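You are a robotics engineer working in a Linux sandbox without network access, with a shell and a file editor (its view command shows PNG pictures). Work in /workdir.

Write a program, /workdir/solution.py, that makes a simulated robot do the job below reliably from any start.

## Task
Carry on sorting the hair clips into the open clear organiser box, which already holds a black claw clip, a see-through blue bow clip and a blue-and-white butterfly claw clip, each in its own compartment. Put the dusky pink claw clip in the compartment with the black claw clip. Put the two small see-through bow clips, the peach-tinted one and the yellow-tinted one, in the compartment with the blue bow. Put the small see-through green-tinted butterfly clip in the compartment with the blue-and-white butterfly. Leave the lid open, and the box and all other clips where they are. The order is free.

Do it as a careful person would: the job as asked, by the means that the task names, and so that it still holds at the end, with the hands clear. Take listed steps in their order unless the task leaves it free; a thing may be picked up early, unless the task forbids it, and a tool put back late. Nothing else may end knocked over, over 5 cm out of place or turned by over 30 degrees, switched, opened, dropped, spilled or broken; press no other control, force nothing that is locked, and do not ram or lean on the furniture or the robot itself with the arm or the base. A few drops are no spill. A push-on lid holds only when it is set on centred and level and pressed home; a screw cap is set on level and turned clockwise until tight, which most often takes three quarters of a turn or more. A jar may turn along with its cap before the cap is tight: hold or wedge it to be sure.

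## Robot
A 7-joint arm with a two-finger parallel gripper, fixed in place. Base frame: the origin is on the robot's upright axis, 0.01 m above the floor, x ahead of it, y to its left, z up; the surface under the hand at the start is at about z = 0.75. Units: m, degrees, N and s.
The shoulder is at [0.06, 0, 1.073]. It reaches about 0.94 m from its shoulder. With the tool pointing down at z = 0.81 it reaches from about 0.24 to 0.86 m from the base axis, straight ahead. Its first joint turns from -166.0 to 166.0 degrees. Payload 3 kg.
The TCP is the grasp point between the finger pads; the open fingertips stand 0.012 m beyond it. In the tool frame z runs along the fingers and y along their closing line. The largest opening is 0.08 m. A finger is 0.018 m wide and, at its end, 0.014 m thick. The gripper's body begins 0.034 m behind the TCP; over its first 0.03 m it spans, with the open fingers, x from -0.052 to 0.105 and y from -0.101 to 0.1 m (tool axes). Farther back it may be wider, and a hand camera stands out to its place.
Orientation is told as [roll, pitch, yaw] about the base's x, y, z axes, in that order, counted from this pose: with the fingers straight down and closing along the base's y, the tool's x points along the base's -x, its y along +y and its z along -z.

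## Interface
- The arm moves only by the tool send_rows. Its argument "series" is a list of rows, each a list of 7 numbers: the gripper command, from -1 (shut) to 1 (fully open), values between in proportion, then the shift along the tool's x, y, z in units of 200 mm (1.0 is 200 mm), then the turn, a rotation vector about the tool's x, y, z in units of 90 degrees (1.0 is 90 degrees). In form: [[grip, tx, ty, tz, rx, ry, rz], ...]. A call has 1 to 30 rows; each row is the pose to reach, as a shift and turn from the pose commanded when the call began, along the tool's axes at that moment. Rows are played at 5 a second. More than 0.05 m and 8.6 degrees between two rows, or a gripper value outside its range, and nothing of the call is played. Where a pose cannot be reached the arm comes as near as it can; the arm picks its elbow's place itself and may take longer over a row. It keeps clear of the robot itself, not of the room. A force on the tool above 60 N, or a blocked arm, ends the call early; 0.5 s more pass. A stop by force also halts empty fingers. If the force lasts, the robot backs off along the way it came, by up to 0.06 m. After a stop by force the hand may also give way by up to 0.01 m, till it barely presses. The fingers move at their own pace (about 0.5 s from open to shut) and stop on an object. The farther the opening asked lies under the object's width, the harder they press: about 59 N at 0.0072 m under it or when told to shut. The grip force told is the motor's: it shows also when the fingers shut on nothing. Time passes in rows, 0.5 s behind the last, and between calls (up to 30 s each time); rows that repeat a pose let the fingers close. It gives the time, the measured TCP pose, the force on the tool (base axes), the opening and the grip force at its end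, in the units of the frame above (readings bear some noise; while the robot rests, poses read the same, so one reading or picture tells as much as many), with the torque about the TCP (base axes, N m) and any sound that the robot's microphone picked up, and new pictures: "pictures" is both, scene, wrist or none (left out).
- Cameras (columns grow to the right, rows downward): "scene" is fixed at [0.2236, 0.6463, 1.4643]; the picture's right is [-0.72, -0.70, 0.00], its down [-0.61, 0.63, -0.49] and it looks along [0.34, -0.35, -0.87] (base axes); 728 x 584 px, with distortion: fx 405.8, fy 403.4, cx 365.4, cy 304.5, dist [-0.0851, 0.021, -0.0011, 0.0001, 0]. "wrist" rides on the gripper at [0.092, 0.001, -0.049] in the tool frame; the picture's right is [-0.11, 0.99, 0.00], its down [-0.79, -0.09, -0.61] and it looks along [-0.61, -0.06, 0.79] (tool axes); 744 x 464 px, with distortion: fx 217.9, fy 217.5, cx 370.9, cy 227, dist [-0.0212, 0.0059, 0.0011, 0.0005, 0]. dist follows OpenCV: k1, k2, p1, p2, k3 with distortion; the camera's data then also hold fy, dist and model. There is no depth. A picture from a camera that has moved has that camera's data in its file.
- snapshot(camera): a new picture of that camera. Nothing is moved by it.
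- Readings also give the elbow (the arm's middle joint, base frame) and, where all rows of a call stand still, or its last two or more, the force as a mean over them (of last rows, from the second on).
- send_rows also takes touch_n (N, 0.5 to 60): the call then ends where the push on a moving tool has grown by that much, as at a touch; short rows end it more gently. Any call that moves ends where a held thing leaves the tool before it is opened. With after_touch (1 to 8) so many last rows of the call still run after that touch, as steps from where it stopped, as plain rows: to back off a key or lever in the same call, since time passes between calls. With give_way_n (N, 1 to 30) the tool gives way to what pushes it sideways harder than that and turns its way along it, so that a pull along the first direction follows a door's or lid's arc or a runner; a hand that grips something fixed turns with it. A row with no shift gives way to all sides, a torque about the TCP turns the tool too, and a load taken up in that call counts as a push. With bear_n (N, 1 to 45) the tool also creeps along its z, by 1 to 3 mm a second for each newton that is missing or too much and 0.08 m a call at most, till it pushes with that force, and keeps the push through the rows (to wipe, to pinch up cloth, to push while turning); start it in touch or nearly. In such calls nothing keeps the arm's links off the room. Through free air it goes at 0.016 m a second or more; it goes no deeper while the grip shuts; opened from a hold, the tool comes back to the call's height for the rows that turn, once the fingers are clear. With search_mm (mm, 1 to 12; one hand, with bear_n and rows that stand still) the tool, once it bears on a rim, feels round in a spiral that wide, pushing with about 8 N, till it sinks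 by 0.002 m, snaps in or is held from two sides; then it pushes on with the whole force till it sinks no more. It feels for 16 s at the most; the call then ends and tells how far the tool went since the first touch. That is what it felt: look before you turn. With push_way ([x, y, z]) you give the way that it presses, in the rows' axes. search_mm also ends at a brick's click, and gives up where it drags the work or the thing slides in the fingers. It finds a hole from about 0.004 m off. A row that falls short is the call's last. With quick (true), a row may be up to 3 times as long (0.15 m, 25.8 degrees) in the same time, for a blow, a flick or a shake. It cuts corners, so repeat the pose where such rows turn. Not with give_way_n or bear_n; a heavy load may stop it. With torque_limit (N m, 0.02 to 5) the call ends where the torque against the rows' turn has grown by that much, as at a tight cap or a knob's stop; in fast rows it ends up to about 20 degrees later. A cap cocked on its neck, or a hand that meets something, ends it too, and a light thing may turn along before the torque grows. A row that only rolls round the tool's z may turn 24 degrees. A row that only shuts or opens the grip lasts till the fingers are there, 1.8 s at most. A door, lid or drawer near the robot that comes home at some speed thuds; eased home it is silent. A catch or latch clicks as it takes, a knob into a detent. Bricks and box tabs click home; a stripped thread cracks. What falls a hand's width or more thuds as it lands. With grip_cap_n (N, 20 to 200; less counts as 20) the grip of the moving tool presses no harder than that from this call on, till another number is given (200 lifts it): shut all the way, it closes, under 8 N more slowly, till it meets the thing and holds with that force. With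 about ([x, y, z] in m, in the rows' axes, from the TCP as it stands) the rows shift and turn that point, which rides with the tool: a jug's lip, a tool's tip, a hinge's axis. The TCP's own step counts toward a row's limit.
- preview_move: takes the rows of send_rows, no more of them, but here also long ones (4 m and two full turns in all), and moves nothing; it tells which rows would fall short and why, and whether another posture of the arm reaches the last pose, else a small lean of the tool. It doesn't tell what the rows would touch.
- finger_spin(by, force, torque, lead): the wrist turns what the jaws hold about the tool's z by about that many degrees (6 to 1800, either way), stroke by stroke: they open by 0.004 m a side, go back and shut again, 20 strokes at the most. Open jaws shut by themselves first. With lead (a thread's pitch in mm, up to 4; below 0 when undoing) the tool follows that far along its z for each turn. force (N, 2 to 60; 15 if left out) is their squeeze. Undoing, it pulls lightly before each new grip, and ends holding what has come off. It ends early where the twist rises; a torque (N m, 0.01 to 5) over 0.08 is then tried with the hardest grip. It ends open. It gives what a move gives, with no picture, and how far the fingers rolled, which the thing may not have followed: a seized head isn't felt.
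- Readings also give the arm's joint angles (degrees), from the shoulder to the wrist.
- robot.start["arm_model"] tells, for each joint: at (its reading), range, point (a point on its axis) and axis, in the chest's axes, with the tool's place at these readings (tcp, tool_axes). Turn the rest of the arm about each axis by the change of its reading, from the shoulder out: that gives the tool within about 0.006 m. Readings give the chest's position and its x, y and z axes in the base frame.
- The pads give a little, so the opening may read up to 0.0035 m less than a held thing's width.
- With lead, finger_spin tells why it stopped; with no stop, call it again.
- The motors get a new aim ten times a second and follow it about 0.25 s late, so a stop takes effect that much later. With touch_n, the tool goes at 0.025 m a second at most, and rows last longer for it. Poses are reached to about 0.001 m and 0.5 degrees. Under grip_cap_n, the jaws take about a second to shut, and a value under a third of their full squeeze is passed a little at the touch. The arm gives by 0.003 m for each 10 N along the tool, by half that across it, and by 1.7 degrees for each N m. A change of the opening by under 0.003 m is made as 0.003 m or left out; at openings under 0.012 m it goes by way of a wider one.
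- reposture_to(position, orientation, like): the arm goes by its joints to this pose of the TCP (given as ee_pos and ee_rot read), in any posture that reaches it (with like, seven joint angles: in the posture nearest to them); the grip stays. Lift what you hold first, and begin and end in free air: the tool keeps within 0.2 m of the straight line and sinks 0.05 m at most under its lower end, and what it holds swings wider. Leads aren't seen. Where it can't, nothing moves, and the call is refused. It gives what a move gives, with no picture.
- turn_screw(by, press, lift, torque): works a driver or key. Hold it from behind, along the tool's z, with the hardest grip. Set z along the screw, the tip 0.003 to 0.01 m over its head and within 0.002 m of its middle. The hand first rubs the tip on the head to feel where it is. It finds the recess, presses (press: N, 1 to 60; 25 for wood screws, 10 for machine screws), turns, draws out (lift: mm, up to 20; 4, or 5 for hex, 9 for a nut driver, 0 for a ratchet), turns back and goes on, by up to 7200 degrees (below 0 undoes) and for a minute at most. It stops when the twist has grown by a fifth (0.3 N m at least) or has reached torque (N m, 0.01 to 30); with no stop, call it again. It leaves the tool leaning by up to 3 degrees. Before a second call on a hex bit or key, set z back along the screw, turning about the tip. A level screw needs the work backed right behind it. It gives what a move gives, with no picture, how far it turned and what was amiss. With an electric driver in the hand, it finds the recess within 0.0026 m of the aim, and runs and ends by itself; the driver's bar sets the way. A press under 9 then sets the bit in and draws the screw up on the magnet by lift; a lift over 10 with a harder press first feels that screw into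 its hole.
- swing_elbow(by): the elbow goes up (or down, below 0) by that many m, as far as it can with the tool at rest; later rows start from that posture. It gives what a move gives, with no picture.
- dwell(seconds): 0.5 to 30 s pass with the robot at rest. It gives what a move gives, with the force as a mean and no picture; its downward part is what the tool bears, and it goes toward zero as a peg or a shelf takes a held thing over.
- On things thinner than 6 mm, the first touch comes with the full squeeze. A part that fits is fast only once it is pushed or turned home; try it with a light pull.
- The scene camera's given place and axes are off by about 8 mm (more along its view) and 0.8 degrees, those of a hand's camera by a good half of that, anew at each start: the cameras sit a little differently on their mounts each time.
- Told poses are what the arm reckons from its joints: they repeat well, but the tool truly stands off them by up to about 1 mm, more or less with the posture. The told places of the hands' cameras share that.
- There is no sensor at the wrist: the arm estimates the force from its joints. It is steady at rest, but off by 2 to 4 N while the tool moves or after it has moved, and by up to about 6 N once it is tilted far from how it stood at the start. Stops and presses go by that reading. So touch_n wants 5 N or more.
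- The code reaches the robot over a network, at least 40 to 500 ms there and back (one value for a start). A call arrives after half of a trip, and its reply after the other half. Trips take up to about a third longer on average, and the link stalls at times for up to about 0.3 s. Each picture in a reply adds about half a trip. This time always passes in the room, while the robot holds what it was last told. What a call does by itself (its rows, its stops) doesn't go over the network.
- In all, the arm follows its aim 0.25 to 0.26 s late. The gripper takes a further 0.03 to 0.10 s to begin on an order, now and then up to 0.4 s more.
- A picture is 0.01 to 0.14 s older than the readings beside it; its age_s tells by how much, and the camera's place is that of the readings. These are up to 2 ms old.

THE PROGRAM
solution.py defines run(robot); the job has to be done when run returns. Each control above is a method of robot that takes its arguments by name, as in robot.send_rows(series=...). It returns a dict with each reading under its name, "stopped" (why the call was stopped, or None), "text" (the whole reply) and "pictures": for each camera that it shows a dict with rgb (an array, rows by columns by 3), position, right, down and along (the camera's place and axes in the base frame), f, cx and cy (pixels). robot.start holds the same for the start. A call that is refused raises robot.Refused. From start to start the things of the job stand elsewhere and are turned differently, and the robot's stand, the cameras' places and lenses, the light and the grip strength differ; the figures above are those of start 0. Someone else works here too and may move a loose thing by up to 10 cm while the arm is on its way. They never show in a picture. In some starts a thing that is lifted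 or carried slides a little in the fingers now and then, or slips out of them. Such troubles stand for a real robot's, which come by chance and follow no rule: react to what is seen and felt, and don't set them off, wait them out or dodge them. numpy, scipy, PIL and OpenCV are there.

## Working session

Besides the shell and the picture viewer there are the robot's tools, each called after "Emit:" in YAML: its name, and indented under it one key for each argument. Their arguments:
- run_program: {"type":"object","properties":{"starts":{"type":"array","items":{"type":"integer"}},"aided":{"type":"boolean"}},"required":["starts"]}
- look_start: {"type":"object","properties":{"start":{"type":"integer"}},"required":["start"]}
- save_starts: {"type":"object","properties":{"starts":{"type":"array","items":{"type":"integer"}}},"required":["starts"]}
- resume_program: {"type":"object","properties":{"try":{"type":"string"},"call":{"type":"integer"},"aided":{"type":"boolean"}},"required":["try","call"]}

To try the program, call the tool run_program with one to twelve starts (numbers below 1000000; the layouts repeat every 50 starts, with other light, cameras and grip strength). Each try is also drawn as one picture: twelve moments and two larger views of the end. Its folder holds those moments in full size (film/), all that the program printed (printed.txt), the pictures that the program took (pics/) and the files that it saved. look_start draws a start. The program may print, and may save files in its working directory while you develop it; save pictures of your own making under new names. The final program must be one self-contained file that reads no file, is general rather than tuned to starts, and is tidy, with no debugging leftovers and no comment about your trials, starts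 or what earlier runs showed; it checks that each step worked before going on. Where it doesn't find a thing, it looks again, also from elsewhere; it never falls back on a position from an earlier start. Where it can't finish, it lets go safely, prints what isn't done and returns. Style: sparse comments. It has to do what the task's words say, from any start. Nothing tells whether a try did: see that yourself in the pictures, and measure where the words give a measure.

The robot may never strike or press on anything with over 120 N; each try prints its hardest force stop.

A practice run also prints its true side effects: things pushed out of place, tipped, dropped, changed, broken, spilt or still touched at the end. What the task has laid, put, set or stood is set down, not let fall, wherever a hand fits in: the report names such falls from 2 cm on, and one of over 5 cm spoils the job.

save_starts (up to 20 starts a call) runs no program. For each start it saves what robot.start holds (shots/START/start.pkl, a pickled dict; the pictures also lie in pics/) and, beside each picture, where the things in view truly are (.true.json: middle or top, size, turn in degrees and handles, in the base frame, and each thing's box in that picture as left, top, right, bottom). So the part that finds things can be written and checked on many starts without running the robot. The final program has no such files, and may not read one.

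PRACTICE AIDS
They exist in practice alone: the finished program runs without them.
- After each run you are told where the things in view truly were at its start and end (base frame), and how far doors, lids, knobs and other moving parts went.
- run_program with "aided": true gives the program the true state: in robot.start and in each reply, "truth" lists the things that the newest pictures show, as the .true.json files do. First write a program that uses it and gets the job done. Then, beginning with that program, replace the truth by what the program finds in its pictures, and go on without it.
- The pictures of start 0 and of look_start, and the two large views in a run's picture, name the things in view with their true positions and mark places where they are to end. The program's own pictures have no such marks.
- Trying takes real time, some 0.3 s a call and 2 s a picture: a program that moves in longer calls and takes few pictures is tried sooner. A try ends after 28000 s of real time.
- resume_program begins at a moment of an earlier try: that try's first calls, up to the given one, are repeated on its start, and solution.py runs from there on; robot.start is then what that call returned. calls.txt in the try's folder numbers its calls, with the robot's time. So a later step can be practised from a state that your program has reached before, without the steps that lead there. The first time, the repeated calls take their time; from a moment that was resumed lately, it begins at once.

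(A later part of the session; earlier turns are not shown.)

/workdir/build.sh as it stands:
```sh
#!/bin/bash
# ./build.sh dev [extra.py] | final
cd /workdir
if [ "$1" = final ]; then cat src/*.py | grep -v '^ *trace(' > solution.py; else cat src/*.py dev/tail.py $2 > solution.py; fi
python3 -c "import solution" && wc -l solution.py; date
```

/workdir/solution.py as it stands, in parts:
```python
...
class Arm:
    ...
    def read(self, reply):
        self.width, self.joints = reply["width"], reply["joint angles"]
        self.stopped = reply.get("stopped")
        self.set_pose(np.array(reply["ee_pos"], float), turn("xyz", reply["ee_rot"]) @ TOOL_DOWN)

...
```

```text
start 329: the program ran to its end; ended at 309 s after 173 calls; force stops 0; side effects: green butterfly hair clip was let fall 2 cm into its place; picture: runs/049_start329/film.png
truly, at the start (base frame, m): pink claw hair clip middle [0.705, 0.238, 0.76], turned -32.0 degrees; organiser box first compartment top [0.795, 0.174, 0.756], turned -88.0 degrees; peach bow hair clip middle [0.781, 0.229, 0.76], turned -88.0 degrees; organiser box third compartment top [0.797, 0.099, 0.756], turned -88.0 degrees; green butterfly hair clip middle [0.605, 0.233, 0.76], turned 129.0 degrees; organiser box fifth compartment top [0.799, 0.024, 0.756], turned -88.0 degrees; yellow bow hair clip middle [0.542, 0.355, 0.76], turned 17.0 degrees; cream spotted bow hair clip middle [0.58, 0.016, 0.762], turned -1.0 degrees; pink bear hair clip middle [0.607, 0.048, 0.761], turned -89.0 degrees; silver bow hair clip middle [0.537, -0.025, 0.76], turned -84.0 degrees; cream spotted bow hair clip jaw middle [0.576, 0.017, 0.756], turned to -0.0 degrees (shut 0.0, open 24.0); long pale pink hair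 clip middle [0.627, 0.028, 0.76], turned 1.0 degrees; lilac flower hair clip middle [0.656, 0.027, 0.766], turned 12.0 degrees; blue star hair clip middle [0.642, 0.054, 0.76], turned -100.0 degrees; black flat hair clip jaw middle [0.654, 0.077, 0.764], turned to -0.0 degrees (shut 0.0, open 26.0); blue star hair clip jaw middle [0.639, 0.055, 0.756], turned to -0.0 degrees (shut 0.0, open 24.0)
truly, at the end (base frame, m): pink claw hair clip middle [0.788, 0.172, 0.763], turned 2.0 degrees; organiser box first compartment top [0.794, 0.173, 0.756], turned -88.0 degrees; peach bow hair clip middle [0.766, 0.099, 0.761], turned 108.0 degrees; organiser box third compartment top [0.797, 0.098, 0.756], turned -88.0 degrees; green butterfly hair clip middle [0.771, 0.024, 0.761], turned -35.0 degrees; organiser box fifth compartment top [0.799, 0.024, 0.756], turned -88.0 degrees; yellow bow hair clip middle [0.794, 0.097, 0.763], turned 78.0 degrees; pink claw hair clip jaw middle [0.787, 0.174, 0.776], turned to -0.0 degrees (shut 0.0, open 52.0); black claw hair clip jaw middle [0.823, 0.175, 0.771], turned to -0.0 degrees (shut 0.0, open 52.0); black claw hair clip middle [0.821, 0.175, 0.762], turned -89.0 degrees; blue bow hair clip middle [0.819, 0.1, 0.77], turned -98.0 degrees; clear organiser box middle [0.794, 0.08, 0.781], turned -88.0 degrees; yellow box handle middle [0.877, 0.082, 0.785], turned to 0.4 degrees (shut 0.0, open 90.0); organiser box lid middle [0.901, 0.083, 0.785], turned to 194.0 degrees (shut 0.0, open 194.0); blue butterfly claw hair clip jaw middle [0.814, 0.023, 0.78], turned to -0.0 degrees (shut 0.0, open 52.0); green butterfly hair clip jaw middle [0.771, 0.025, 0.767], turned to -0.0 degrees (shut 0.0, open 24.0)
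truly, parts that move: cream spotted bow hair clip jaw turns from 0 (shut) to 24 (open) degrees: -0 at the start, -0 to -0 on the way, -0 at the end; black flat hair clip jaw turns from 0 (shut) to 26 (open) degrees: -0 at the start, -0 to -0 on the way, -0 at the end; blue star hair clip jaw turns from 0 (shut) to 24 (open) degrees: -0 at the start, -0 to -0 on the way, -0 at the end; pink claw hair clip jaw turns from 0 (shut) to 52 (open) degrees: -0 at the start, -0 to -0 on the way, -0 at the end; frosted flat hair clip jaw turns from 0 (shut) to 26 (open) degrees: -0 at the start, -0 to -0 on the way, -0 at the end; lilac flower hair clip jaw turns from 0 (shut) to 24 (open) degrees: -0 at the start, -0 to -0 on the way, -0 at the end; blue butterfly claw hair clip jaw turns from 0 (shut) to 52 (open) degrees: -0 at the start, -0 to -0 on the way, -0 at the end; yellow box handle turns from 0 (shut) to 90 (open) degrees: 0.3 at the start, 0.3 to 0.4 on the way, 0.4 at the end
Trying again: the clip does not sit right in the fingers

start 330: the program ran to its end; ended at 347 s after 200 calls; force stops 0; side effects: none; picture: runs/049_start330/film.png
truly, at the start (base frame, m): pink claw hair clip middle [0.673, 0.419, 0.762], turned -32.0 degrees; organiser box first compartment top [0.727, 0.307, 0.758], turned -88.0 degrees; peach bow hair clip middle [0.551, 0.308, 0.762], turned 50.0 degrees; organiser box third compartment top [0.729, 0.232, 0.758], turned -88.0 degrees; green butterfly hair clip middle [0.633, 0.595, 0.762], turned -110.0 degrees; organiser box fifth compartment top [0.731, 0.157, 0.758], turned -88.0 degrees; yellow bow hair clip middle [0.559, 0.483, 0.762], turned -151.0 degrees; white plush rabbit middle [0.564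, 0.021, 0.772]; silver bow hair clip middle [0.514, 0.141, 0.762], turned -68.0 degrees; pink plush hair clip jaw middle [0.656, 0.034, 0.789], turned to -0.0 degrees (shut 0.0, open 24.0); blue flat hair clip middle [0.583, 0.113, 0.757], turned -162.0 degrees; pink flat hair clip jaw middle [0.591, 0.123, 0.767], turned to -0.0 degrees (shut 0.0, open 26.0); pink flat hair clip middle [0.584, 0.124, 0.762], turned 176.0 degrees; cream spotted bow hair clip middle [0.518, 0.185, 0.764], turned -3.0 degrees; blue flat hair clip jaw middle [0.591, 0.115, 0.761], turned to -0.0 degrees (shut 0.0, open 26.0); pink plush hair clip middle [0.66, 0.035, 0.785], turned 1.0 degrees
truly, at the end (base frame, m): pink claw hair clip middle [0.717, 0.305, 0.765], turned 1.0 degrees; organiser box first compartment top [0.727, 0.307, 0.758], turned -88.0 degrees; peach bow hair clip middle [0.718, 0.234, 0.765], turned -158.0 degrees; organiser box third compartment top [0.729, 0.232, 0.758], turned -88.0 degrees; organiser box fifth compartment top [0.731, 0.157, 0.758], turned -88.0 degrees; yellow bow hair clip middle [0.723, 0.23, 0.776], turned -161.0 degrees; pink claw hair clip jaw middle [0.717, 0.308, 0.778], turned to -0.0 degrees (shut 0.0, open 52.0); black claw hair clip jaw middle [0.753, 0.307, 0.773], turned to -0.0 degrees (shut 0.0, open 52.0); black claw hair clip middle [0.751, 0.307, 0.764], turned -90.0 degrees; blue bow hair clip middle [0.748, 0.234, 0.771], turned -98.0 degrees; clear organiser box middle [0.726, 0.213, 0.783], turned -88.0 degrees; yellow box handle middle [0.809, 0.215, 0.787], turned to 0.3 degrees (shut 0.0, open 90.0); organiser box lid middle [0.833, 0.216, 0.787], turned to 194.0 degrees (shut 0.0, open 194.0); frosted flat hair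 clip jaw middle [0.636, 0.226, 0.761], turned to -0.0 degrees (shut 0.0, open 26.0); blue butterfly claw hair clip jaw middle [0.746, 0.157, 0.782], turned to -0.0 degrees (shut 0.0, open 52.0); frosted flat hair clip middle [0.636, 0.218, 0.757], turned -87.0 degrees
truly, parts that move: pink plush hair clip jaw turns from 0 (shut) to 24 (open) degrees: -0 at the start, -0 to -0 on the way, -0 at the end; pink flat hair clip jaw turns from 0 (shut) to 26 (open) degrees: -0 at the start, -0 to -0 on the way, -0 at the end; blue flat hair clip jaw turns from 0 (shut) to 26 (open) degrees: -0 at the start, -0 to -0 on the way, -0 at the end; blue butterfly claw hair clip jaw turns from 0 (shut) to 52 (open) degrees: -0 at the start, -0 to -0 on the way, -0 at the end; frosted flat hair clip jaw turns from 0 (shut) to 26 (open) degrees: -0 at the start, -0 to -0 on the way, -0 at the end; yellow box handle turns from 0 (shut) to 90 (open) degrees: 0.3 at the start, 0.3 to 0.3 on the way, 0.3 at the end; organiser box lid turns from 0 (shut) to 194 (open) degrees: 194 at the start, 194 to 194 on the way, 194 at the end; black claw hair clip jaw turns from 0 (shut) to 52 (open) degrees: -0 at the start, -0 to -0 on the way, -0 at the end
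Trying again: the fingers shut on nothing

start 331: the program ran to its end; ended at 272 s after 160 calls; force stops 0; side effects: none; picture: runs/049_start331/film.png
truly, at the start (base frame, m): pink claw hair clip middle [0.704, 0.356, 0.767], turned -31.0 degrees; organiser box first compartment top [0.799, 0.25, 0.764], turned -102.0 degrees; peach bow hair clip middle [0.547, 0.307, 0.767], turned -123.0 degrees; organiser box third compartment top [0.783, 0.177, 0.764], turned -102.0 degrees; green butterfly hair clip middle [0.611, 0.488, 0.767], turned 11.0 degrees; organiser box fifth compartment top [0.767, 0.104, 0.764], turned -102.0 degrees; yellow bow hair clip middle [0.618, 0.248, 0.767], turned 68.0 degrees; white plush rabbit middle [0.627, -0.062, 0.777]; silver bow hair clip middle [0.527, 0.085, 0.768], turned 16.0 degrees
truly, at the end (base frame, m): pink claw hair clip middle [0.792, 0.251, 0.77], turned -16.0 degrees; organiser box first compartment top [0.801, 0.25, 0.764], turned -103.0 degrees; peach bow hair clip middle [0.775, 0.182, 0.77], turned -165.0 degrees; organiser box third compartment top [0.784, 0.177, 0.764], turned -103.0 degrees; green butterfly hair clip middle [0.746, 0.109, 0.77], turned 124.0 degrees; organiser box fifth compartment top [0.768, 0.104, 0.764], turned -103.0 degrees; yellow bow hair clip middle [0.78, 0.17, 0.779], turned -4.0 degrees; pink claw hair clip jaw middle [0.792, 0.253, 0.783], turned to -0.0 degrees (shut 0.0, open 52.0); black claw hair clip jaw middle [0.827, 0.244, 0.778], turned to -0.0 degrees (shut 0.0, open 52.0); black claw hair clip middle [0.825, 0.245, 0.769], turned -104.0 degrees; yellow bow hair clip jaw middle [0.781, 0.175, 0.778], turned to -0.0 degrees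 (shut 0.0, open 24.0); blue bow hair clip middle [0.802, 0.174, 0.777], turned -107.0 degrees; clear organiser box middle [0.777, 0.16, 0.788], turned -103.0 degrees; yellow box handle middle [0.858, 0.141, 0.792], turned to 0.4 degrees (shut 0.0, open 90.0); organiser box lid middle [0.882, 0.136, 0.792], turned to 194.0 degrees (shut 0.0, open 194.0); blue butterfly claw hair clip jaw middle [0.782, 0.1, 0.787], turned to -0.0 degrees (shut 0.0, open 52.0)
truly, parts that move: black flat hair clip jaw turns from 0 (shut) to 26 (open) degrees: -0 at the start, -0 to -0 on the way, -0 at the end; frosted flat hair clip jaw turns from 0 (shut) to 26 (open) degrees: -0 at the start, -0 to -0 on the way, -0 at the end; blue butterfly claw hair clip jaw turns from 0 (shut) to 52 (open) degrees: -0 at the start, -0 to -0 on the way, -0 at the end; yellow box handle turns from 0 (shut) to 90 (open) degrees: 0.3 at the start, 0.3 to 0.4 on the way, 0.4 at the end; organiser box lid turns from 0 (shut) to 194 (open) degrees: 194 at the start, 194 to 194 on the way, 194 at the end; black claw hair clip jaw turns from 0 (shut) to 52 (open) degrees: -0 at the start, -0 to -0 on the way, -0 at the end; organiser box latch turns from 0 (shut) to 100 (open) degrees: 70 at the start, 70 to 70 on the way, 70 at the end; pink claw hair clip jaw turns from 0 (shut) to 52 (open) degrees: -0 at the start, -0 to -0 on the way, -0 at the end

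start 332: the program ran to its end; ended at 539 s after 356 calls; force stops 0; side effects: none; picture: runs/049_start332/film.png
truly, at the start (base frame, m): pink claw hair clip middle [0.615, 0.242, 0.772], turned -27.0 degrees; organiser box first compartment top [0.749, 0.171, 0.769], turned -96.0 degrees; peach bow hair clip middle [0.554, 0.227, 0.772], turned 148.0 degrees; organiser box third compartment top [0.741, 0.096, 0.769], turned -96.0 degrees; green butterfly hair clip middle [0.57, 0.398, 0.772], turned 167.0 degrees; organiser box fifth compartment top [0.732, 0.022, 0.769], turned -96.0 degrees; yellow bow hair clip middle [0.466, 0.243, 0.772], turned -143.0 degrees; pink bear hair clip middle [0.548, 0.028, 0.773], turned -85.0 degrees; cream spotted bow hair clip middle [0.524, -0.005, 0.774], turned 3.0 degrees; black flat hair clip jaw middle [0.594, 0.061, 0.776], turned to -0.0 degrees (shut 0.0, open 26.0); cream spotted bow hair clip jaw middle [0.52, -0.004, 0.768], turned to -0.0 degrees (shut 0.0, open 24.0); blue star hair clip middle [0.584, 0.037, 0.772], turned -95.0 degrees; long pale pink hair clip middle [0.57, 0.01, 0.772], turned 5.0 degrees; black flat hair clip middle [0.599, 0.054, 0.773], turned -34.0 degrees; lilac flower hair clip middle [0.599, 0.011, 0.778], turned 16.0 degrees; blue star hair clip jaw middle [0.581, 0.038, 0.768], turned to -0.0 degrees (shut 0.0, open 24.0)
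truly, at the end (base frame, m): pink claw hair clip middle [0.733, 0.158, 0.784], turned -13.0 degrees; organiser box first compartment top [0.746, 0.165, 0.769], turned -95.0 degrees; peach bow hair clip middle [0.737, 0.09, 0.775], turned -138.0 degrees; organiser box third compartment top [0.74, 0.09, 0.769], turned -95.0 degrees; green butterfly hair clip middle [0.706, 0.016, 0.775], turned 83.0 degrees; organiser box fifth compartment top [0.734, 0.015, 0.769], turned -95.0 degrees; yellow bow hair clip middle [0.71, 0.094, 0.775], turned -146.0 degrees; pink claw hair clip jaw middle [0.736, 0.171, 0.785], turned to -0.0 degrees (shut 0.0, open 52.0); black claw hair clip jaw middle [0.772, 0.161, 0.783], turned to -0.0 degrees (shut 0.0, open 52.0); black claw hair clip middle [0.77, 0.161, 0.774], turned -89.0 degrees; blue bow hair clip middle [0.756, 0.09, 0.781], turned -106.0 degrees; clear organiser box middle [0.736, 0.072, 0.793], turned -95.0 degrees; yellow bow hair clip jaw middle [0.712, 0.091, 0.771], turned to -0.0 degrees (shut 0.0, open 24.0); yellow box handle middle [0.818, 0.065, 0.797], turned to 0.4 degrees (shut 0.0, open 90.0); organiser box lid middle [0.843, 0.063, 0.797], turned to 194.0 degrees (shut 0.0, open 194.0); blue butterfly claw hair clip jaw middle [0.749, 0.014, 0.792], turned to -0.0 degrees (shut 0.0, open 52.0)
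truly, parts that move: black flat hair clip jaw turns from 0 (shut) to 26 (open) degrees: -0 at the start, -0 to -0 on the way, -0 at the end; cream spotted bow hair clip jaw turns from 0 (shut) to 24 (open) degrees: -0 at the start, -0 to -0 on the way, -0 at the end; blue star hair clip jaw turns from 0 (shut) to 24 (open) degrees: -0 at the start, -0 to -0 on the way, -0 at the end; pink claw hair clip jaw turns from 0 (shut) to 52 (open) degrees: -0 at the start, -0 to -0 on the way, -0 at the end; black claw hair clip jaw turns from 0 (shut) to 52 (open) degrees: -0 at the start, -0 to -0 on the way, -0 at the end; frosted flat hair clip jaw turns from 0 (shut) to 26 (open) degrees: -0 at the start, -0 to -0 on the way, -0 at the end; blue butterfly claw hair clip jaw turns from 0 (shut) to 52 (open) degrees: -0 at the start, -0 to -0 on the way, -0 at the end; yellow box handle turns from 0 (shut) to 90 (open) degrees: 0.3 at the start, 0.3 to 0.4 on the way, 0.4 at the end
Trying again: the fingers shut on nothing
Trying again: the clip has slipped out
Trying again: the clip has slipped out

start 333: the program ran to its end; ended at 377 s after 187 calls; force stops 0; side effects: peach bow hair clip was let fall 2 cm into its place; picture: runs/049_start333/film.png
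truly, at the start (base frame, m): pink claw hair clip middle [0.669, 0.323, 0.77], turned -22.0 degrees; organiser box first compartment top [0.735, 0.207, 0.767], turned -84.0 degrees; peach bow hair clip middle [0.62, 0.468, 0.77], turned -19.0 degrees; organiser box third compartment top [0.743, 0.133, 0.767], turned -84.0 degrees; green butterfly hair clip middle [0.606, 0.311, 0.77], turned -174.0 degrees; organiser box fifth compartment top [0.751, 0.058, 0.767], turned -84.0 degrees; yellow bow hair clip middle [0.516, 0.481, 0.77], turned 133.0 degrees; cream spotted bow hair clip middle [0.527, 0.105, 0.775], turned -8.0 degrees; pink bear hair clip middle [0.558, 0.125, 0.771], turned -95.0 degrees; pink claw hair clip jaw middle [0.67, 0.326, 0.783], turned to -0.0 degrees (shut 0.0, open 52.0); black flat hair clip jaw middle [0.608, 0.15, 0.774], turned to -0.0 degrees (shut 0.0, open 26.0); blue star hair clip middle [0.594, 0.128, 0.77], turned -105.0 degrees; black flat hair clip middle [0.611, 0.142, 0.771], turned -46.0 degrees; silver bow hair clip middle [0.533, 0.079, 0.771], turned -39.0 degrees; blue star hair clip jaw middle [0.591, 0.129, 0.766], turned to -0.0 degrees (shut 0.0, open 24.0); long pale pink hair clip middle [0.576, 0.103, 0.77], turned -5.0 degrees
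truly, at the end (base frame, m): pink claw hair clip middle [0.725, 0.204, 0.773], turned 1.0 degrees; organiser box first compartment top [0.733, 0.207, 0.767], turned -83.0 degrees; peach bow hair clip middle [0.725, 0.128, 0.771], turned 15.0 degrees; organiser box third compartment top [0.742, 0.133, 0.767], turned -83.0 degrees; green butterfly hair clip middle [0.724, 0.056, 0.773], turned -71.0 degrees; organiser box fifth compartment top [0.751, 0.058, 0.767], turned -83.0 degrees; yellow bow hair clip middle [0.74, 0.142, 0.782], turned 106.0 degrees; pink claw hair clip jaw middle [0.724, 0.207, 0.786], turned to -0.0 degrees (shut 0.0, open 52.0); black claw hair clip jaw middle [0.761, 0.21, 0.781], turned to -0.0 degrees (shut 0.0, open 52.0); yellow bow hair clip jaw middle [0.74, 0.136, 0.784], turned to -0.0 degrees (shut 0.0, open 24.0); black claw hair clip middle [0.759, 0.21, 0.772], turned -86.0 degrees; blue bow hair clip middle [0.762, 0.136, 0.78], turned -96.0 degrees; peach bow hair clip jaw middle [0.725, 0.127, 0.777], turned to -0.0 degrees (shut 0.0, open 24.0); clear organiser box middle [0.741, 0.114, 0.791], turned -83.0 degrees; yellow box handle middle [0.823, 0.123, 0.795], turned to 0.3 degrees (shut 0.0, open 90.0); frosted flat hair clip jaw middle [0.642, 0.146, 0.769], turned to -0.0 degrees (shut 0.0, open 26.0)
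truly, parts that move: pink claw hair clip jaw turns from 0 (shut) to 52 (open) degrees: -0 at the start, -0 to -0 on the way, -0 at the end; black flat hair clip jaw turns from 0 (shut) to 26 (open) degrees: -0 at the start, -0 to -0 on the way, -0 at the end; blue star hair clip jaw turns from 0 (shut) to 24 (open) degrees: -0 at the start, -0 to -0 on the way, -0 at the end; frosted flat hair clip jaw turns from 0 (shut) to 26 (open) degrees: -0 at the start, -0 to -0 on the way, -0 at the end; black claw hair clip jaw turns from 0 (shut) to 52 (open) degrees: -0 at the start, -0 to -0 on the way, -0 at the end; blue butterfly claw hair clip jaw turns from 0 (shut) to 52 (open) degrees: -0 at the start, -0 to -0 on the way, -0 at the end; yellow box handle turns from 0 (shut) to 90 (open) degrees: 0.2 at the start, 0.2 to 0.3 on the way, 0.3 at the end; organiser box lid turns from 0 (shut) to 194 (open) degrees: 194 at the start, 194 to 194 on the way, 194 at the end
Trying again: the clip has slipped out

start 334: the program ran to its end; ended at 368 s after 196 calls; force stops 0; side effects: none; picture: runs/049_start334/film.png
truly, at the start (base frame, m): pink claw hair clip middle [0.665, 0.345, 0.771], turned -18.0 degrees; organiser box first compartment top [0.779, 0.234, 0.768], turned -97.0 degrees; peach bow hair clip middle [0.779, 0.526, 0.771], turned 41.0 degrees; organiser box third compartment top [0.77, 0.159, 0.768], turned -97.0 degrees; green butterfly hair clip middle [0.511, 0.466, 0.771], turned -161.0 degrees; organiser box fifth compartment top [0.76, 0.085, 0.768], turned -97.0 degrees; yellow bow hair clip middle [0.533, 0.375, 0.771], turned -112.0 degrees; cream spotted bow hair clip middle [0.535, 0.118, 0.774],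 turned -2.0 degrees; silver bow hair clip middle [0.515, 0.048, 0.772], turned -61.0 degrees; pink bear hair clip middle [0.562, 0.149, 0.773], turned -90.0 degrees; long pale pink hair clip middle [0.582, 0.129, 0.771], turned 0.0 degrees; blue star hair clip middle [0.598, 0.155, 0.772], turned -101.0 degrees; pink flat hair clip jaw middle [0.591, 0.069, 0.777], turned to -0.0 degrees (shut 0.0, open 26.0); pink flat hair clip middle [0.584, 0.068, 0.771], turned -173.0 degrees; lilac flower hair clip middle [0.611, 0.127, 0.778], turned 11.0 degrees; black flat hair clip jaw middle [0.609, 0.177, 0.776], turned to -0.0 degrees (shut 0.0, open 26.0)
truly, at the end (base frame, m): pink claw hair clip middle [0.766, 0.234, 0.774], turned -11.0 degrees; organiser box first compartment top [0.779, 0.234, 0.768], turned -97.0 degrees; peach bow hair clip middle [0.765, 0.155, 0.776], turned 37.0 degrees; organiser box third compartment top [0.77, 0.16, 0.768], turned -97.0 degrees; green butterfly hair clip middle [0.741, 0.085, 0.773], turned -19.0 degrees; organiser box fifth compartment top [0.76, 0.085, 0.768], turned -97.0 degrees; yellow bow hair clip middle [0.748, 0.164, 0.774], turned -163.0 degrees; pink claw hair clip jaw middle [0.766, 0.237, 0.788], turned to -0.0 degrees (shut 0.0, open 52.0); black claw hair clip jaw middle [0.805, 0.231, 0.782], turned to -0.0 degrees (shut 0.0, open 52.0); black claw hair clip middle [0.803, 0.231, 0.773], turned -99.0 degrees; blue bow hair clip middle [0.788, 0.159, 0.78], turned -105.0 degrees; clear organiser box middle [0.764, 0.141, 0.792], turned -97.0 degrees; yellow box handle middle [0.846, 0.131, 0.796], turned to 0.4 degrees (shut 0.0, open 90.0); organiser box lid middle [0.871, 0.128, 0.796], turned to 194.0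 degrees (shut 0.0, open 194.0); blue butterfly claw hair clip jaw middle [0.775, 0.083, 0.791], turned to -0.0 degrees (shut 0.0, open 52.0); frosted flat hair clip jaw middle [0.65, 0.188, 0.77], turned to -0.0 degrees (shut 0.0, open 26.0)
truly, parts that move: pink flat hair clip jaw turns from 0 (shut) to 26 (open) degrees: -0 at the start, -0 to -0 on the way, -0 at the end; black flat hair clip jaw turns from 0 (shut) to 26 (open) degrees: -0 at the start, -0 to -0 on the way, -0 at the end; frosted flat hair clip jaw turns from 0 (shut) to 26 (open) degrees: -0 at the start, -0 to -0 on the way, -0 at the end; blue star hair clip jaw turns from 0 (shut) to 24 (open) degrees: -0 at the start, -0 to -0 on the way, -0 at the end; blue butterfly claw hair clip jaw turns from 0 (shut) to 52 (open) degrees: -0 at the start, -0 to -0 on the way, -0 at the end; yellow box handle turns from 0 (shut) to 90 (open) degrees: 0.3 at the start, 0.3 to 0.4 on the way, 0.4 at the end; organiser box lid turns from 0 (shut) to 194 (open) degrees: 194 at the start, 194 to 194 on the way, 194 at the end; black claw hair clip jaw turns from 0 (shut) to 52 (open) degrees: -0 at the start, -0 to -0 on the way, -0 at the end

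start 335: the program ran to its end; ended at 375 s after 202 calls; force stops 0; side effects: none; picture: runs/049_start335/film.png
truly, at the start (base frame, m): pink claw hair clip middle [0.682, 0.298, 0.774], turned -24.0 degrees; peach bow hair clip middle [0.658, 0.421, 0.774], turned 151.0 degrees; organiser box third compartment top [0.76, 0.106, 0.771], turned -105.0 degrees; green butterfly hair clip middle [0.56, 0.186, 0.774], turned -175.0 degrees; organiser box fifth compartment top [0.741, 0.033, 0.771], turned -105.0 degrees; yellow bow hair clip middle [0.745, 0.304, 0.774], turned -22.0 degrees; pink bear hair clip middle [0.568, 0.088, 0.776], turned -94.0 degrees; cream spotted bow hair clip middle [0.539, 0.059, 0.777], turned -7.0 degrees; clear shell hair clip middle [0.628, 0.358, 0.775], turned -82.0 degrees; black flat hair clip jaw middle [0.618, 0.113, 0.779], turned to -0.0 degrees (shut 0.0, open 26.0); blue star hair clip middle [0.606, 0.091, 0.775], turned -105.0 degrees; long pale pink hair clip middle [0.586, 0.067, 0.774], turned -4.0 degrees; black flat hair clip middle [0.622, 0.106, 0.776], turned -43.0 degrees; pink claw hair clip jaw middle [0.683, 0.301, 0.788], turned to -0.0 degrees (shut 0.0, open 52.0); lilac flower hair clip middle [0.615, 0.063, 0.781], turned 7.0 degrees; silver bow hair clip middle [0.506, -0.017, 0.775], turned 14.0 degrees
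truly, at the end (base frame, m): pink claw hair clip middle [0.771, 0.178, 0.777], turned -20.0 degrees; organiser box first compartment top [0.78, 0.178, 0.771], turned -105.0 degrees; peach bow hair clip middle [0.733, 0.112, 0.775], turned -25.0 degrees; organiser box third compartment top [0.76, 0.106, 0.771], turned -105.0 degrees; green butterfly hair clip middle [0.72, 0.036, 0.777], turned 145.0 degrees; organiser box fifth compartment top [0.741, 0.034, 0.771], turned -105.0 degrees; yellow bow hair clip middle [0.755, 0.107, 0.779], turned -108.0 degrees; pink claw hair clip jaw middle [0.772, 0.181, 0.791], turned to -0.0 degrees (shut 0.0, open 52.0); black claw hair clip jaw middle [0.808, 0.171, 0.785], turned to -0.0 degrees (shut 0.0, open 52.0); black claw hair clip middle [0.806, 0.172, 0.776], turned -107.0 degrees; blue bow hair clip middle [0.779, 0.103, 0.783], turned -113.0 degrees; peach bow hair clip jaw middle [0.733, 0.111, 0.781], turned to -0.0 degrees (shut 0.0, open 24.0); clear organiser box middle [0.752, 0.089, 0.795], turned -105.0 degrees; yellow bow hair clip jaw middle [0.752, 0.108, 0.773], turned to -0.0 degrees (shut 0.0, open 24.0); yellow box handle middle [0.832, 0.067, 0.799], turned to 0.3 degrees (shut 0.0, open 90.0); organiser box lid middle [0.856, 0.061, 0.799], turned to 194.0 degrees (shut 0.0, open 194.0)
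truly, parts that move: black flat hair clip jaw turns from 0 (shut) to 26 (open) degrees: -0 at the start, -0 to -0 on the way, -0 at the end; pink claw hair clip jaw turns from 0 (shut) to 52 (open) degrees: -0 at the start, -0 to -0 on the way, -0 at the end; frosted flat hair clip jaw turns from 0 (shut) to 26 (open) degrees: -0 at the start, -0 to -0 on the way, -0 at the end; blue star hair clip jaw turns from 0 (shut) to 24 (open) degrees: -0 at the start, -0 to -0 on the way, -0 at the end; blue butterfly claw hair clip jaw turns from 0 (shut) to 52 (open) degrees: -0 at the start, -0 to -0 on the way, -0 at the end; yellow box handle turns from 0 (shut) to 90 (open) degrees: 0.3 at the start, 0.3 to 0.3 on the way, 0.3 at the end; organiser box lid turns from 0 (shut) to 194 (open) degrees: 194 at the start, 194 to 194 on the way, 194 at the end; black claw hair clip jaw turns from 0 (shut) to 52 (open) degrees: -0 at the start, -0 to -0 on the way, -0 at the end
Trying again: the clip has slipped out

start 337: the program ran to its end; ended at 301 s after 157 calls; force stops 0; side effects: green butterfly hair clip was let fall 4 cm into its place; picture: runs/049_start337/film.png
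truly, at the start (base frame, m): pink claw hair clip middle [0.621, 0.494, 0.767], turned -7.0 degrees; organiser box first compartment top [0.662, 0.383, 0.764], turned -64.0 degrees; peach bow hair clip middle [0.572, 0.422, 0.767], turned 64.0 degrees; organiser box third compartment top [0.695, 0.316, 0.764], turned -64.0 degrees; green butterfly hair clip middle [0.641, 0.556, 0.767], turned 131.0 degrees; organiser box fifth compartment top [0.728, 0.248, 0.764], turned -64.0 degrees; yellow bow hair clip middle [0.514, 0.683, 0.767], turned -82.0 degrees; cream spotted bow hair clip middle [0.507, 0.227, 0.77], turned 5.0 degrees; silver bow hair clip middle [0.486, 0.157, 0.768], turned -54.0 degrees; cream spotted bow hair clip jaw middle [0.503, 0.228, 0.763], turned to -0.0 degrees (shut 0.0, open 24.0); pink bear hair clip middle [0.53, 0.261, 0.768], turned -83.0 degrees; long pale pink hair clip middle [0.553, 0.243, 0.767], turned 7.0 degrees; lilac flower hair clip middle [0.582, 0.246, 0.774], turned 18.0 degrees; blue star hair clip middle [0.565, 0.271, 0.768], turned -93.0 degrees; blue star hair clip jaw middle [0.562, 0.271, 0.763], turned to -0.0 degrees (shut 0.0, open 24.0); pink flat hair clip jaw middle [0.584, 0.168, 0.772], turned to -0.0 degrees (shut 0.0, open 26.0)
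truly, at the end (base frame, m): pink claw hair clip middle [0.656, 0.379, 0.77], turned 25.0 degrees; organiser box first compartment top [0.662, 0.383, 0.764], turned -64.0 degrees; peach bow hair clip middle [0.684, 0.306, 0.771], turned -153.0 degrees; organiser box third compartment top [0.695, 0.316, 0.764], turned -64.0 degrees; organiser box fifth compartment top [0.728, 0.248, 0.764], turned -64.0 degrees; yellow bow hair clip middle [0.671, 0.313, 0.771], turned -138.0 degrees; pink claw hair clip jaw middle [0.655, 0.381, 0.783], turned to -0.0 degrees (shut 0.0, open 52.0); black claw hair clip jaw middle [0.688, 0.396, 0.778], turned to -0.0 degrees (shut 0.0, open 52.0); black claw hair clip middle [0.686, 0.395, 0.769], turned -65.0 degrees; blue bow hair clip middle [0.711, 0.325, 0.776], turned -72.0 degrees; clear organiser box middle [0.7, 0.298, 0.788], turned -64.0 degrees; blue bow hair clip jaw middle [0.712, 0.328, 0.771], turned to -0.0 degrees (shut 0.0, open 24.0); yellow bow hair clip jaw middle [0.669, 0.315, 0.766], turned to -0.0 degrees (shut 0.0, open 24.0); yellow box handle middle [0.775, 0.334, 0.792], turned to 0.4 degrees (shut 0.0, open 90.0); organiser box lid middle [0.797, 0.344, 0.792], turned to 194.0 degrees (shut 0.0, open 194.0); black flat hair clip jaw middle [0.574, 0.295, 0.771], turned to -0.0 degrees (shut 0.0, open 26.0)
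truly, parts that move: cream spotted bow hair clip jaw turns from 0 (shut) to 24 (open) degrees: -0 at the start, -0 to -0 on the way, -0 at the end; blue star hair clip jaw turns from 0 (shut) to 24 (open) degrees: -0 at the start, -0 to -0 on the way, -0 at the end; pink flat hair clip jaw turns from 0 (shut) to 26 (open) degrees: -0 at the start, -0 to -0 on the way, -0 at the end; pink plush hair clip jaw turns from 0 (shut) to 24 (open) degrees: -0 at the start, -0 to -0 on the way, -0 at the end; blue butterfly claw hair clip jaw turns from 0 (shut) to 52 (open) degrees: -0 at the start, -0 to -0 on the way, -0 at the end; blue flat hair clip jaw turns from 0 (shut) to 26 (open) degrees: -0 at the start, -0 to -0 on the way, -0 at the end; yellow box handle turns from 0 (shut) to 90 (open) degrees: 0.3 at the start, 0.3 to 0.4 on the way, 0.4 at the end; organiser box lid turns from 0 (shut) to 194 (open) degrees: 194 at the start, 194 to 194 on the way, 194 at the end

start 338: the program ran to its end; ended at 397 s after 186 calls; force stops 0; side effects: green butterfly hair clip was let fall 3 cm into its place; picture: runs/049_start338/film.png
truly, at the start (base frame, m): pink claw hair clip middle [0.662, 0.372, 0.775], turned -24.0 degrees; organiser box first compartment top [0.747, 0.289, 0.772], turned -86.0 degrees; peach bow hair clip middle [0.702, 0.451, 0.776], turned -85.0 degrees; organiser box third compartment top [0.752, 0.214, 0.772], turned -86.0 degrees; green butterfly hair clip middle [0.553, 0.495, 0.776], turned -153.0 degrees; organiser box fifth compartment top [0.758, 0.14, 0.772], turned -86.0 degrees; yellow bow hair clip middle [0.488, 0.231, 0.776], turned -161.0 degrees; cream spotted bow hair clip middle [0.519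, 0.129, 0.778], turned 0.0 degrees; silver bow hair clip middle [0.543, 0.059, 0.776], turned -29.0 degrees; pink bear hair clip middle [0.545, 0.161, 0.777], turned -88.0 degrees; long pale pink hair clip middle [0.565, 0.142, 0.775], turned 2.0 degrees; white plush rabbit middle [0.573, -0.032, 0.786]; lilac flower hair clip middle [0.594, 0.141, 0.782], turned 13.0 degrees; blue star hair clip middle [0.582, 0.168, 0.776], turned -98.0 degrees; black flat hair clip jaw middle [0.593, 0.192, 0.78], turned to -0.0 degrees (shut 0.0, open 26.0); black flat hair clip middle [0.597, 0.185, 0.777], turned -38.0 degrees
truly, at the end (base frame, m): pink claw hair clip middle [0.738, 0.288, 0.783], turned 5.0 degrees; organiser box first compartment top [0.747, 0.29, 0.772], turned -86.0 degrees; peach bow hair clip middle [0.75, 0.212, 0.778], turned -126.0 degrees; organiser box third compartment top [0.752, 0.215, 0.772], turned -86.0 degrees; green butterfly hair clip middle [0.74, 0.137, 0.779], turned -90.0 degrees; organiser box fifth compartment top [0.758, 0.14, 0.772], turned -86.0 degrees; yellow bow hair clip middle [0.727, 0.216, 0.778], turned -120.0 degrees; pink claw hair clip jaw middle [0.732, 0.29, 0.796], turned to -0.0 degrees (shut 0.0, open 52.0); black claw hair clip jaw middle [0.771, 0.291, 0.786], turned to -0.0 degrees (shut 0.0, open 52.0); black claw hair clip middle [0.769, 0.291, 0.777], turned -88.0 degrees; blue bow hair clip middle [0.771, 0.217, 0.785], turned -92.0 degrees; clear organiser box middle [0.75, 0.196, 0.797], turned -86.0 degrees; yellow bow hair clip jaw middle [0.731, 0.214, 0.774], turned to -0.0 degrees (shut 0.0, open 24.0); yellow box handle middle [0.833, 0.202, 0.8], turned to 0.4 degrees (shut 0.0, open 90.0);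 organiser box lid middle [0.858, 0.204, 0.801], turned to 194.0 degrees (shut 0.0, open 194.0); blue butterfly claw hair clip jaw middle [0.773, 0.14, 0.796], turned to -0.0 degrees (shut 0.0, open 52.0)
truly, parts that move: black flat hair clip jaw turns from 0 (shut) to 26 (open) degrees: -0 at the start, -0 to -0 on the way, -0 at the end; frosted flat hair clip jaw turns from 0 (shut) to 26 (open) degrees: -0 at the start, -0 to -0 on the way, -0 at the end; pink flat hair clip jaw turns from 0 (shut) to 26 (open) degrees: -0 at the start, -0 to -0 on the way, -0 at the end; blue butterfly claw hair clip jaw turns from 0 (shut) to 52 (open) degrees: -0 at the start, -0 to -0 on the way, -0 at the end; yellow box handle turns from 0 (shut) to 90 (open) degrees: 0.3 at the start, 0.3 to 0.4 on the way, 0.4 at the end; organiser box lid turns from 0 (shut) to 194 (open) degrees: 194 at the start, 194 to 194 on the way, 194 at the end; black claw hair clip jaw turns from 0 (shut) to 52 (open) degrees: -0 at the start, -0 to -0 on the way, -0 at the end; pink claw hair clip jaw turns from 0 (shut) to 52 (open) degrees: -0 at the start, -0 to -0 on the way, -0 at the end
```

```bash
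cd /workdir && ./build.sh final && cmp solution.py dev/final_v4.py && echo same; grep -c 'trace(' solution.py; awk 'length>120' solution.py; wc -l solution.py; grep -n 'truth\|open(\|pickle\|imwrite' solution.py; python -c "import ast;ast.parse(open('solution.py').read())"
```

```text
1304 solution.py
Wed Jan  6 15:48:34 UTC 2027
same
0
1304 solution.py
```

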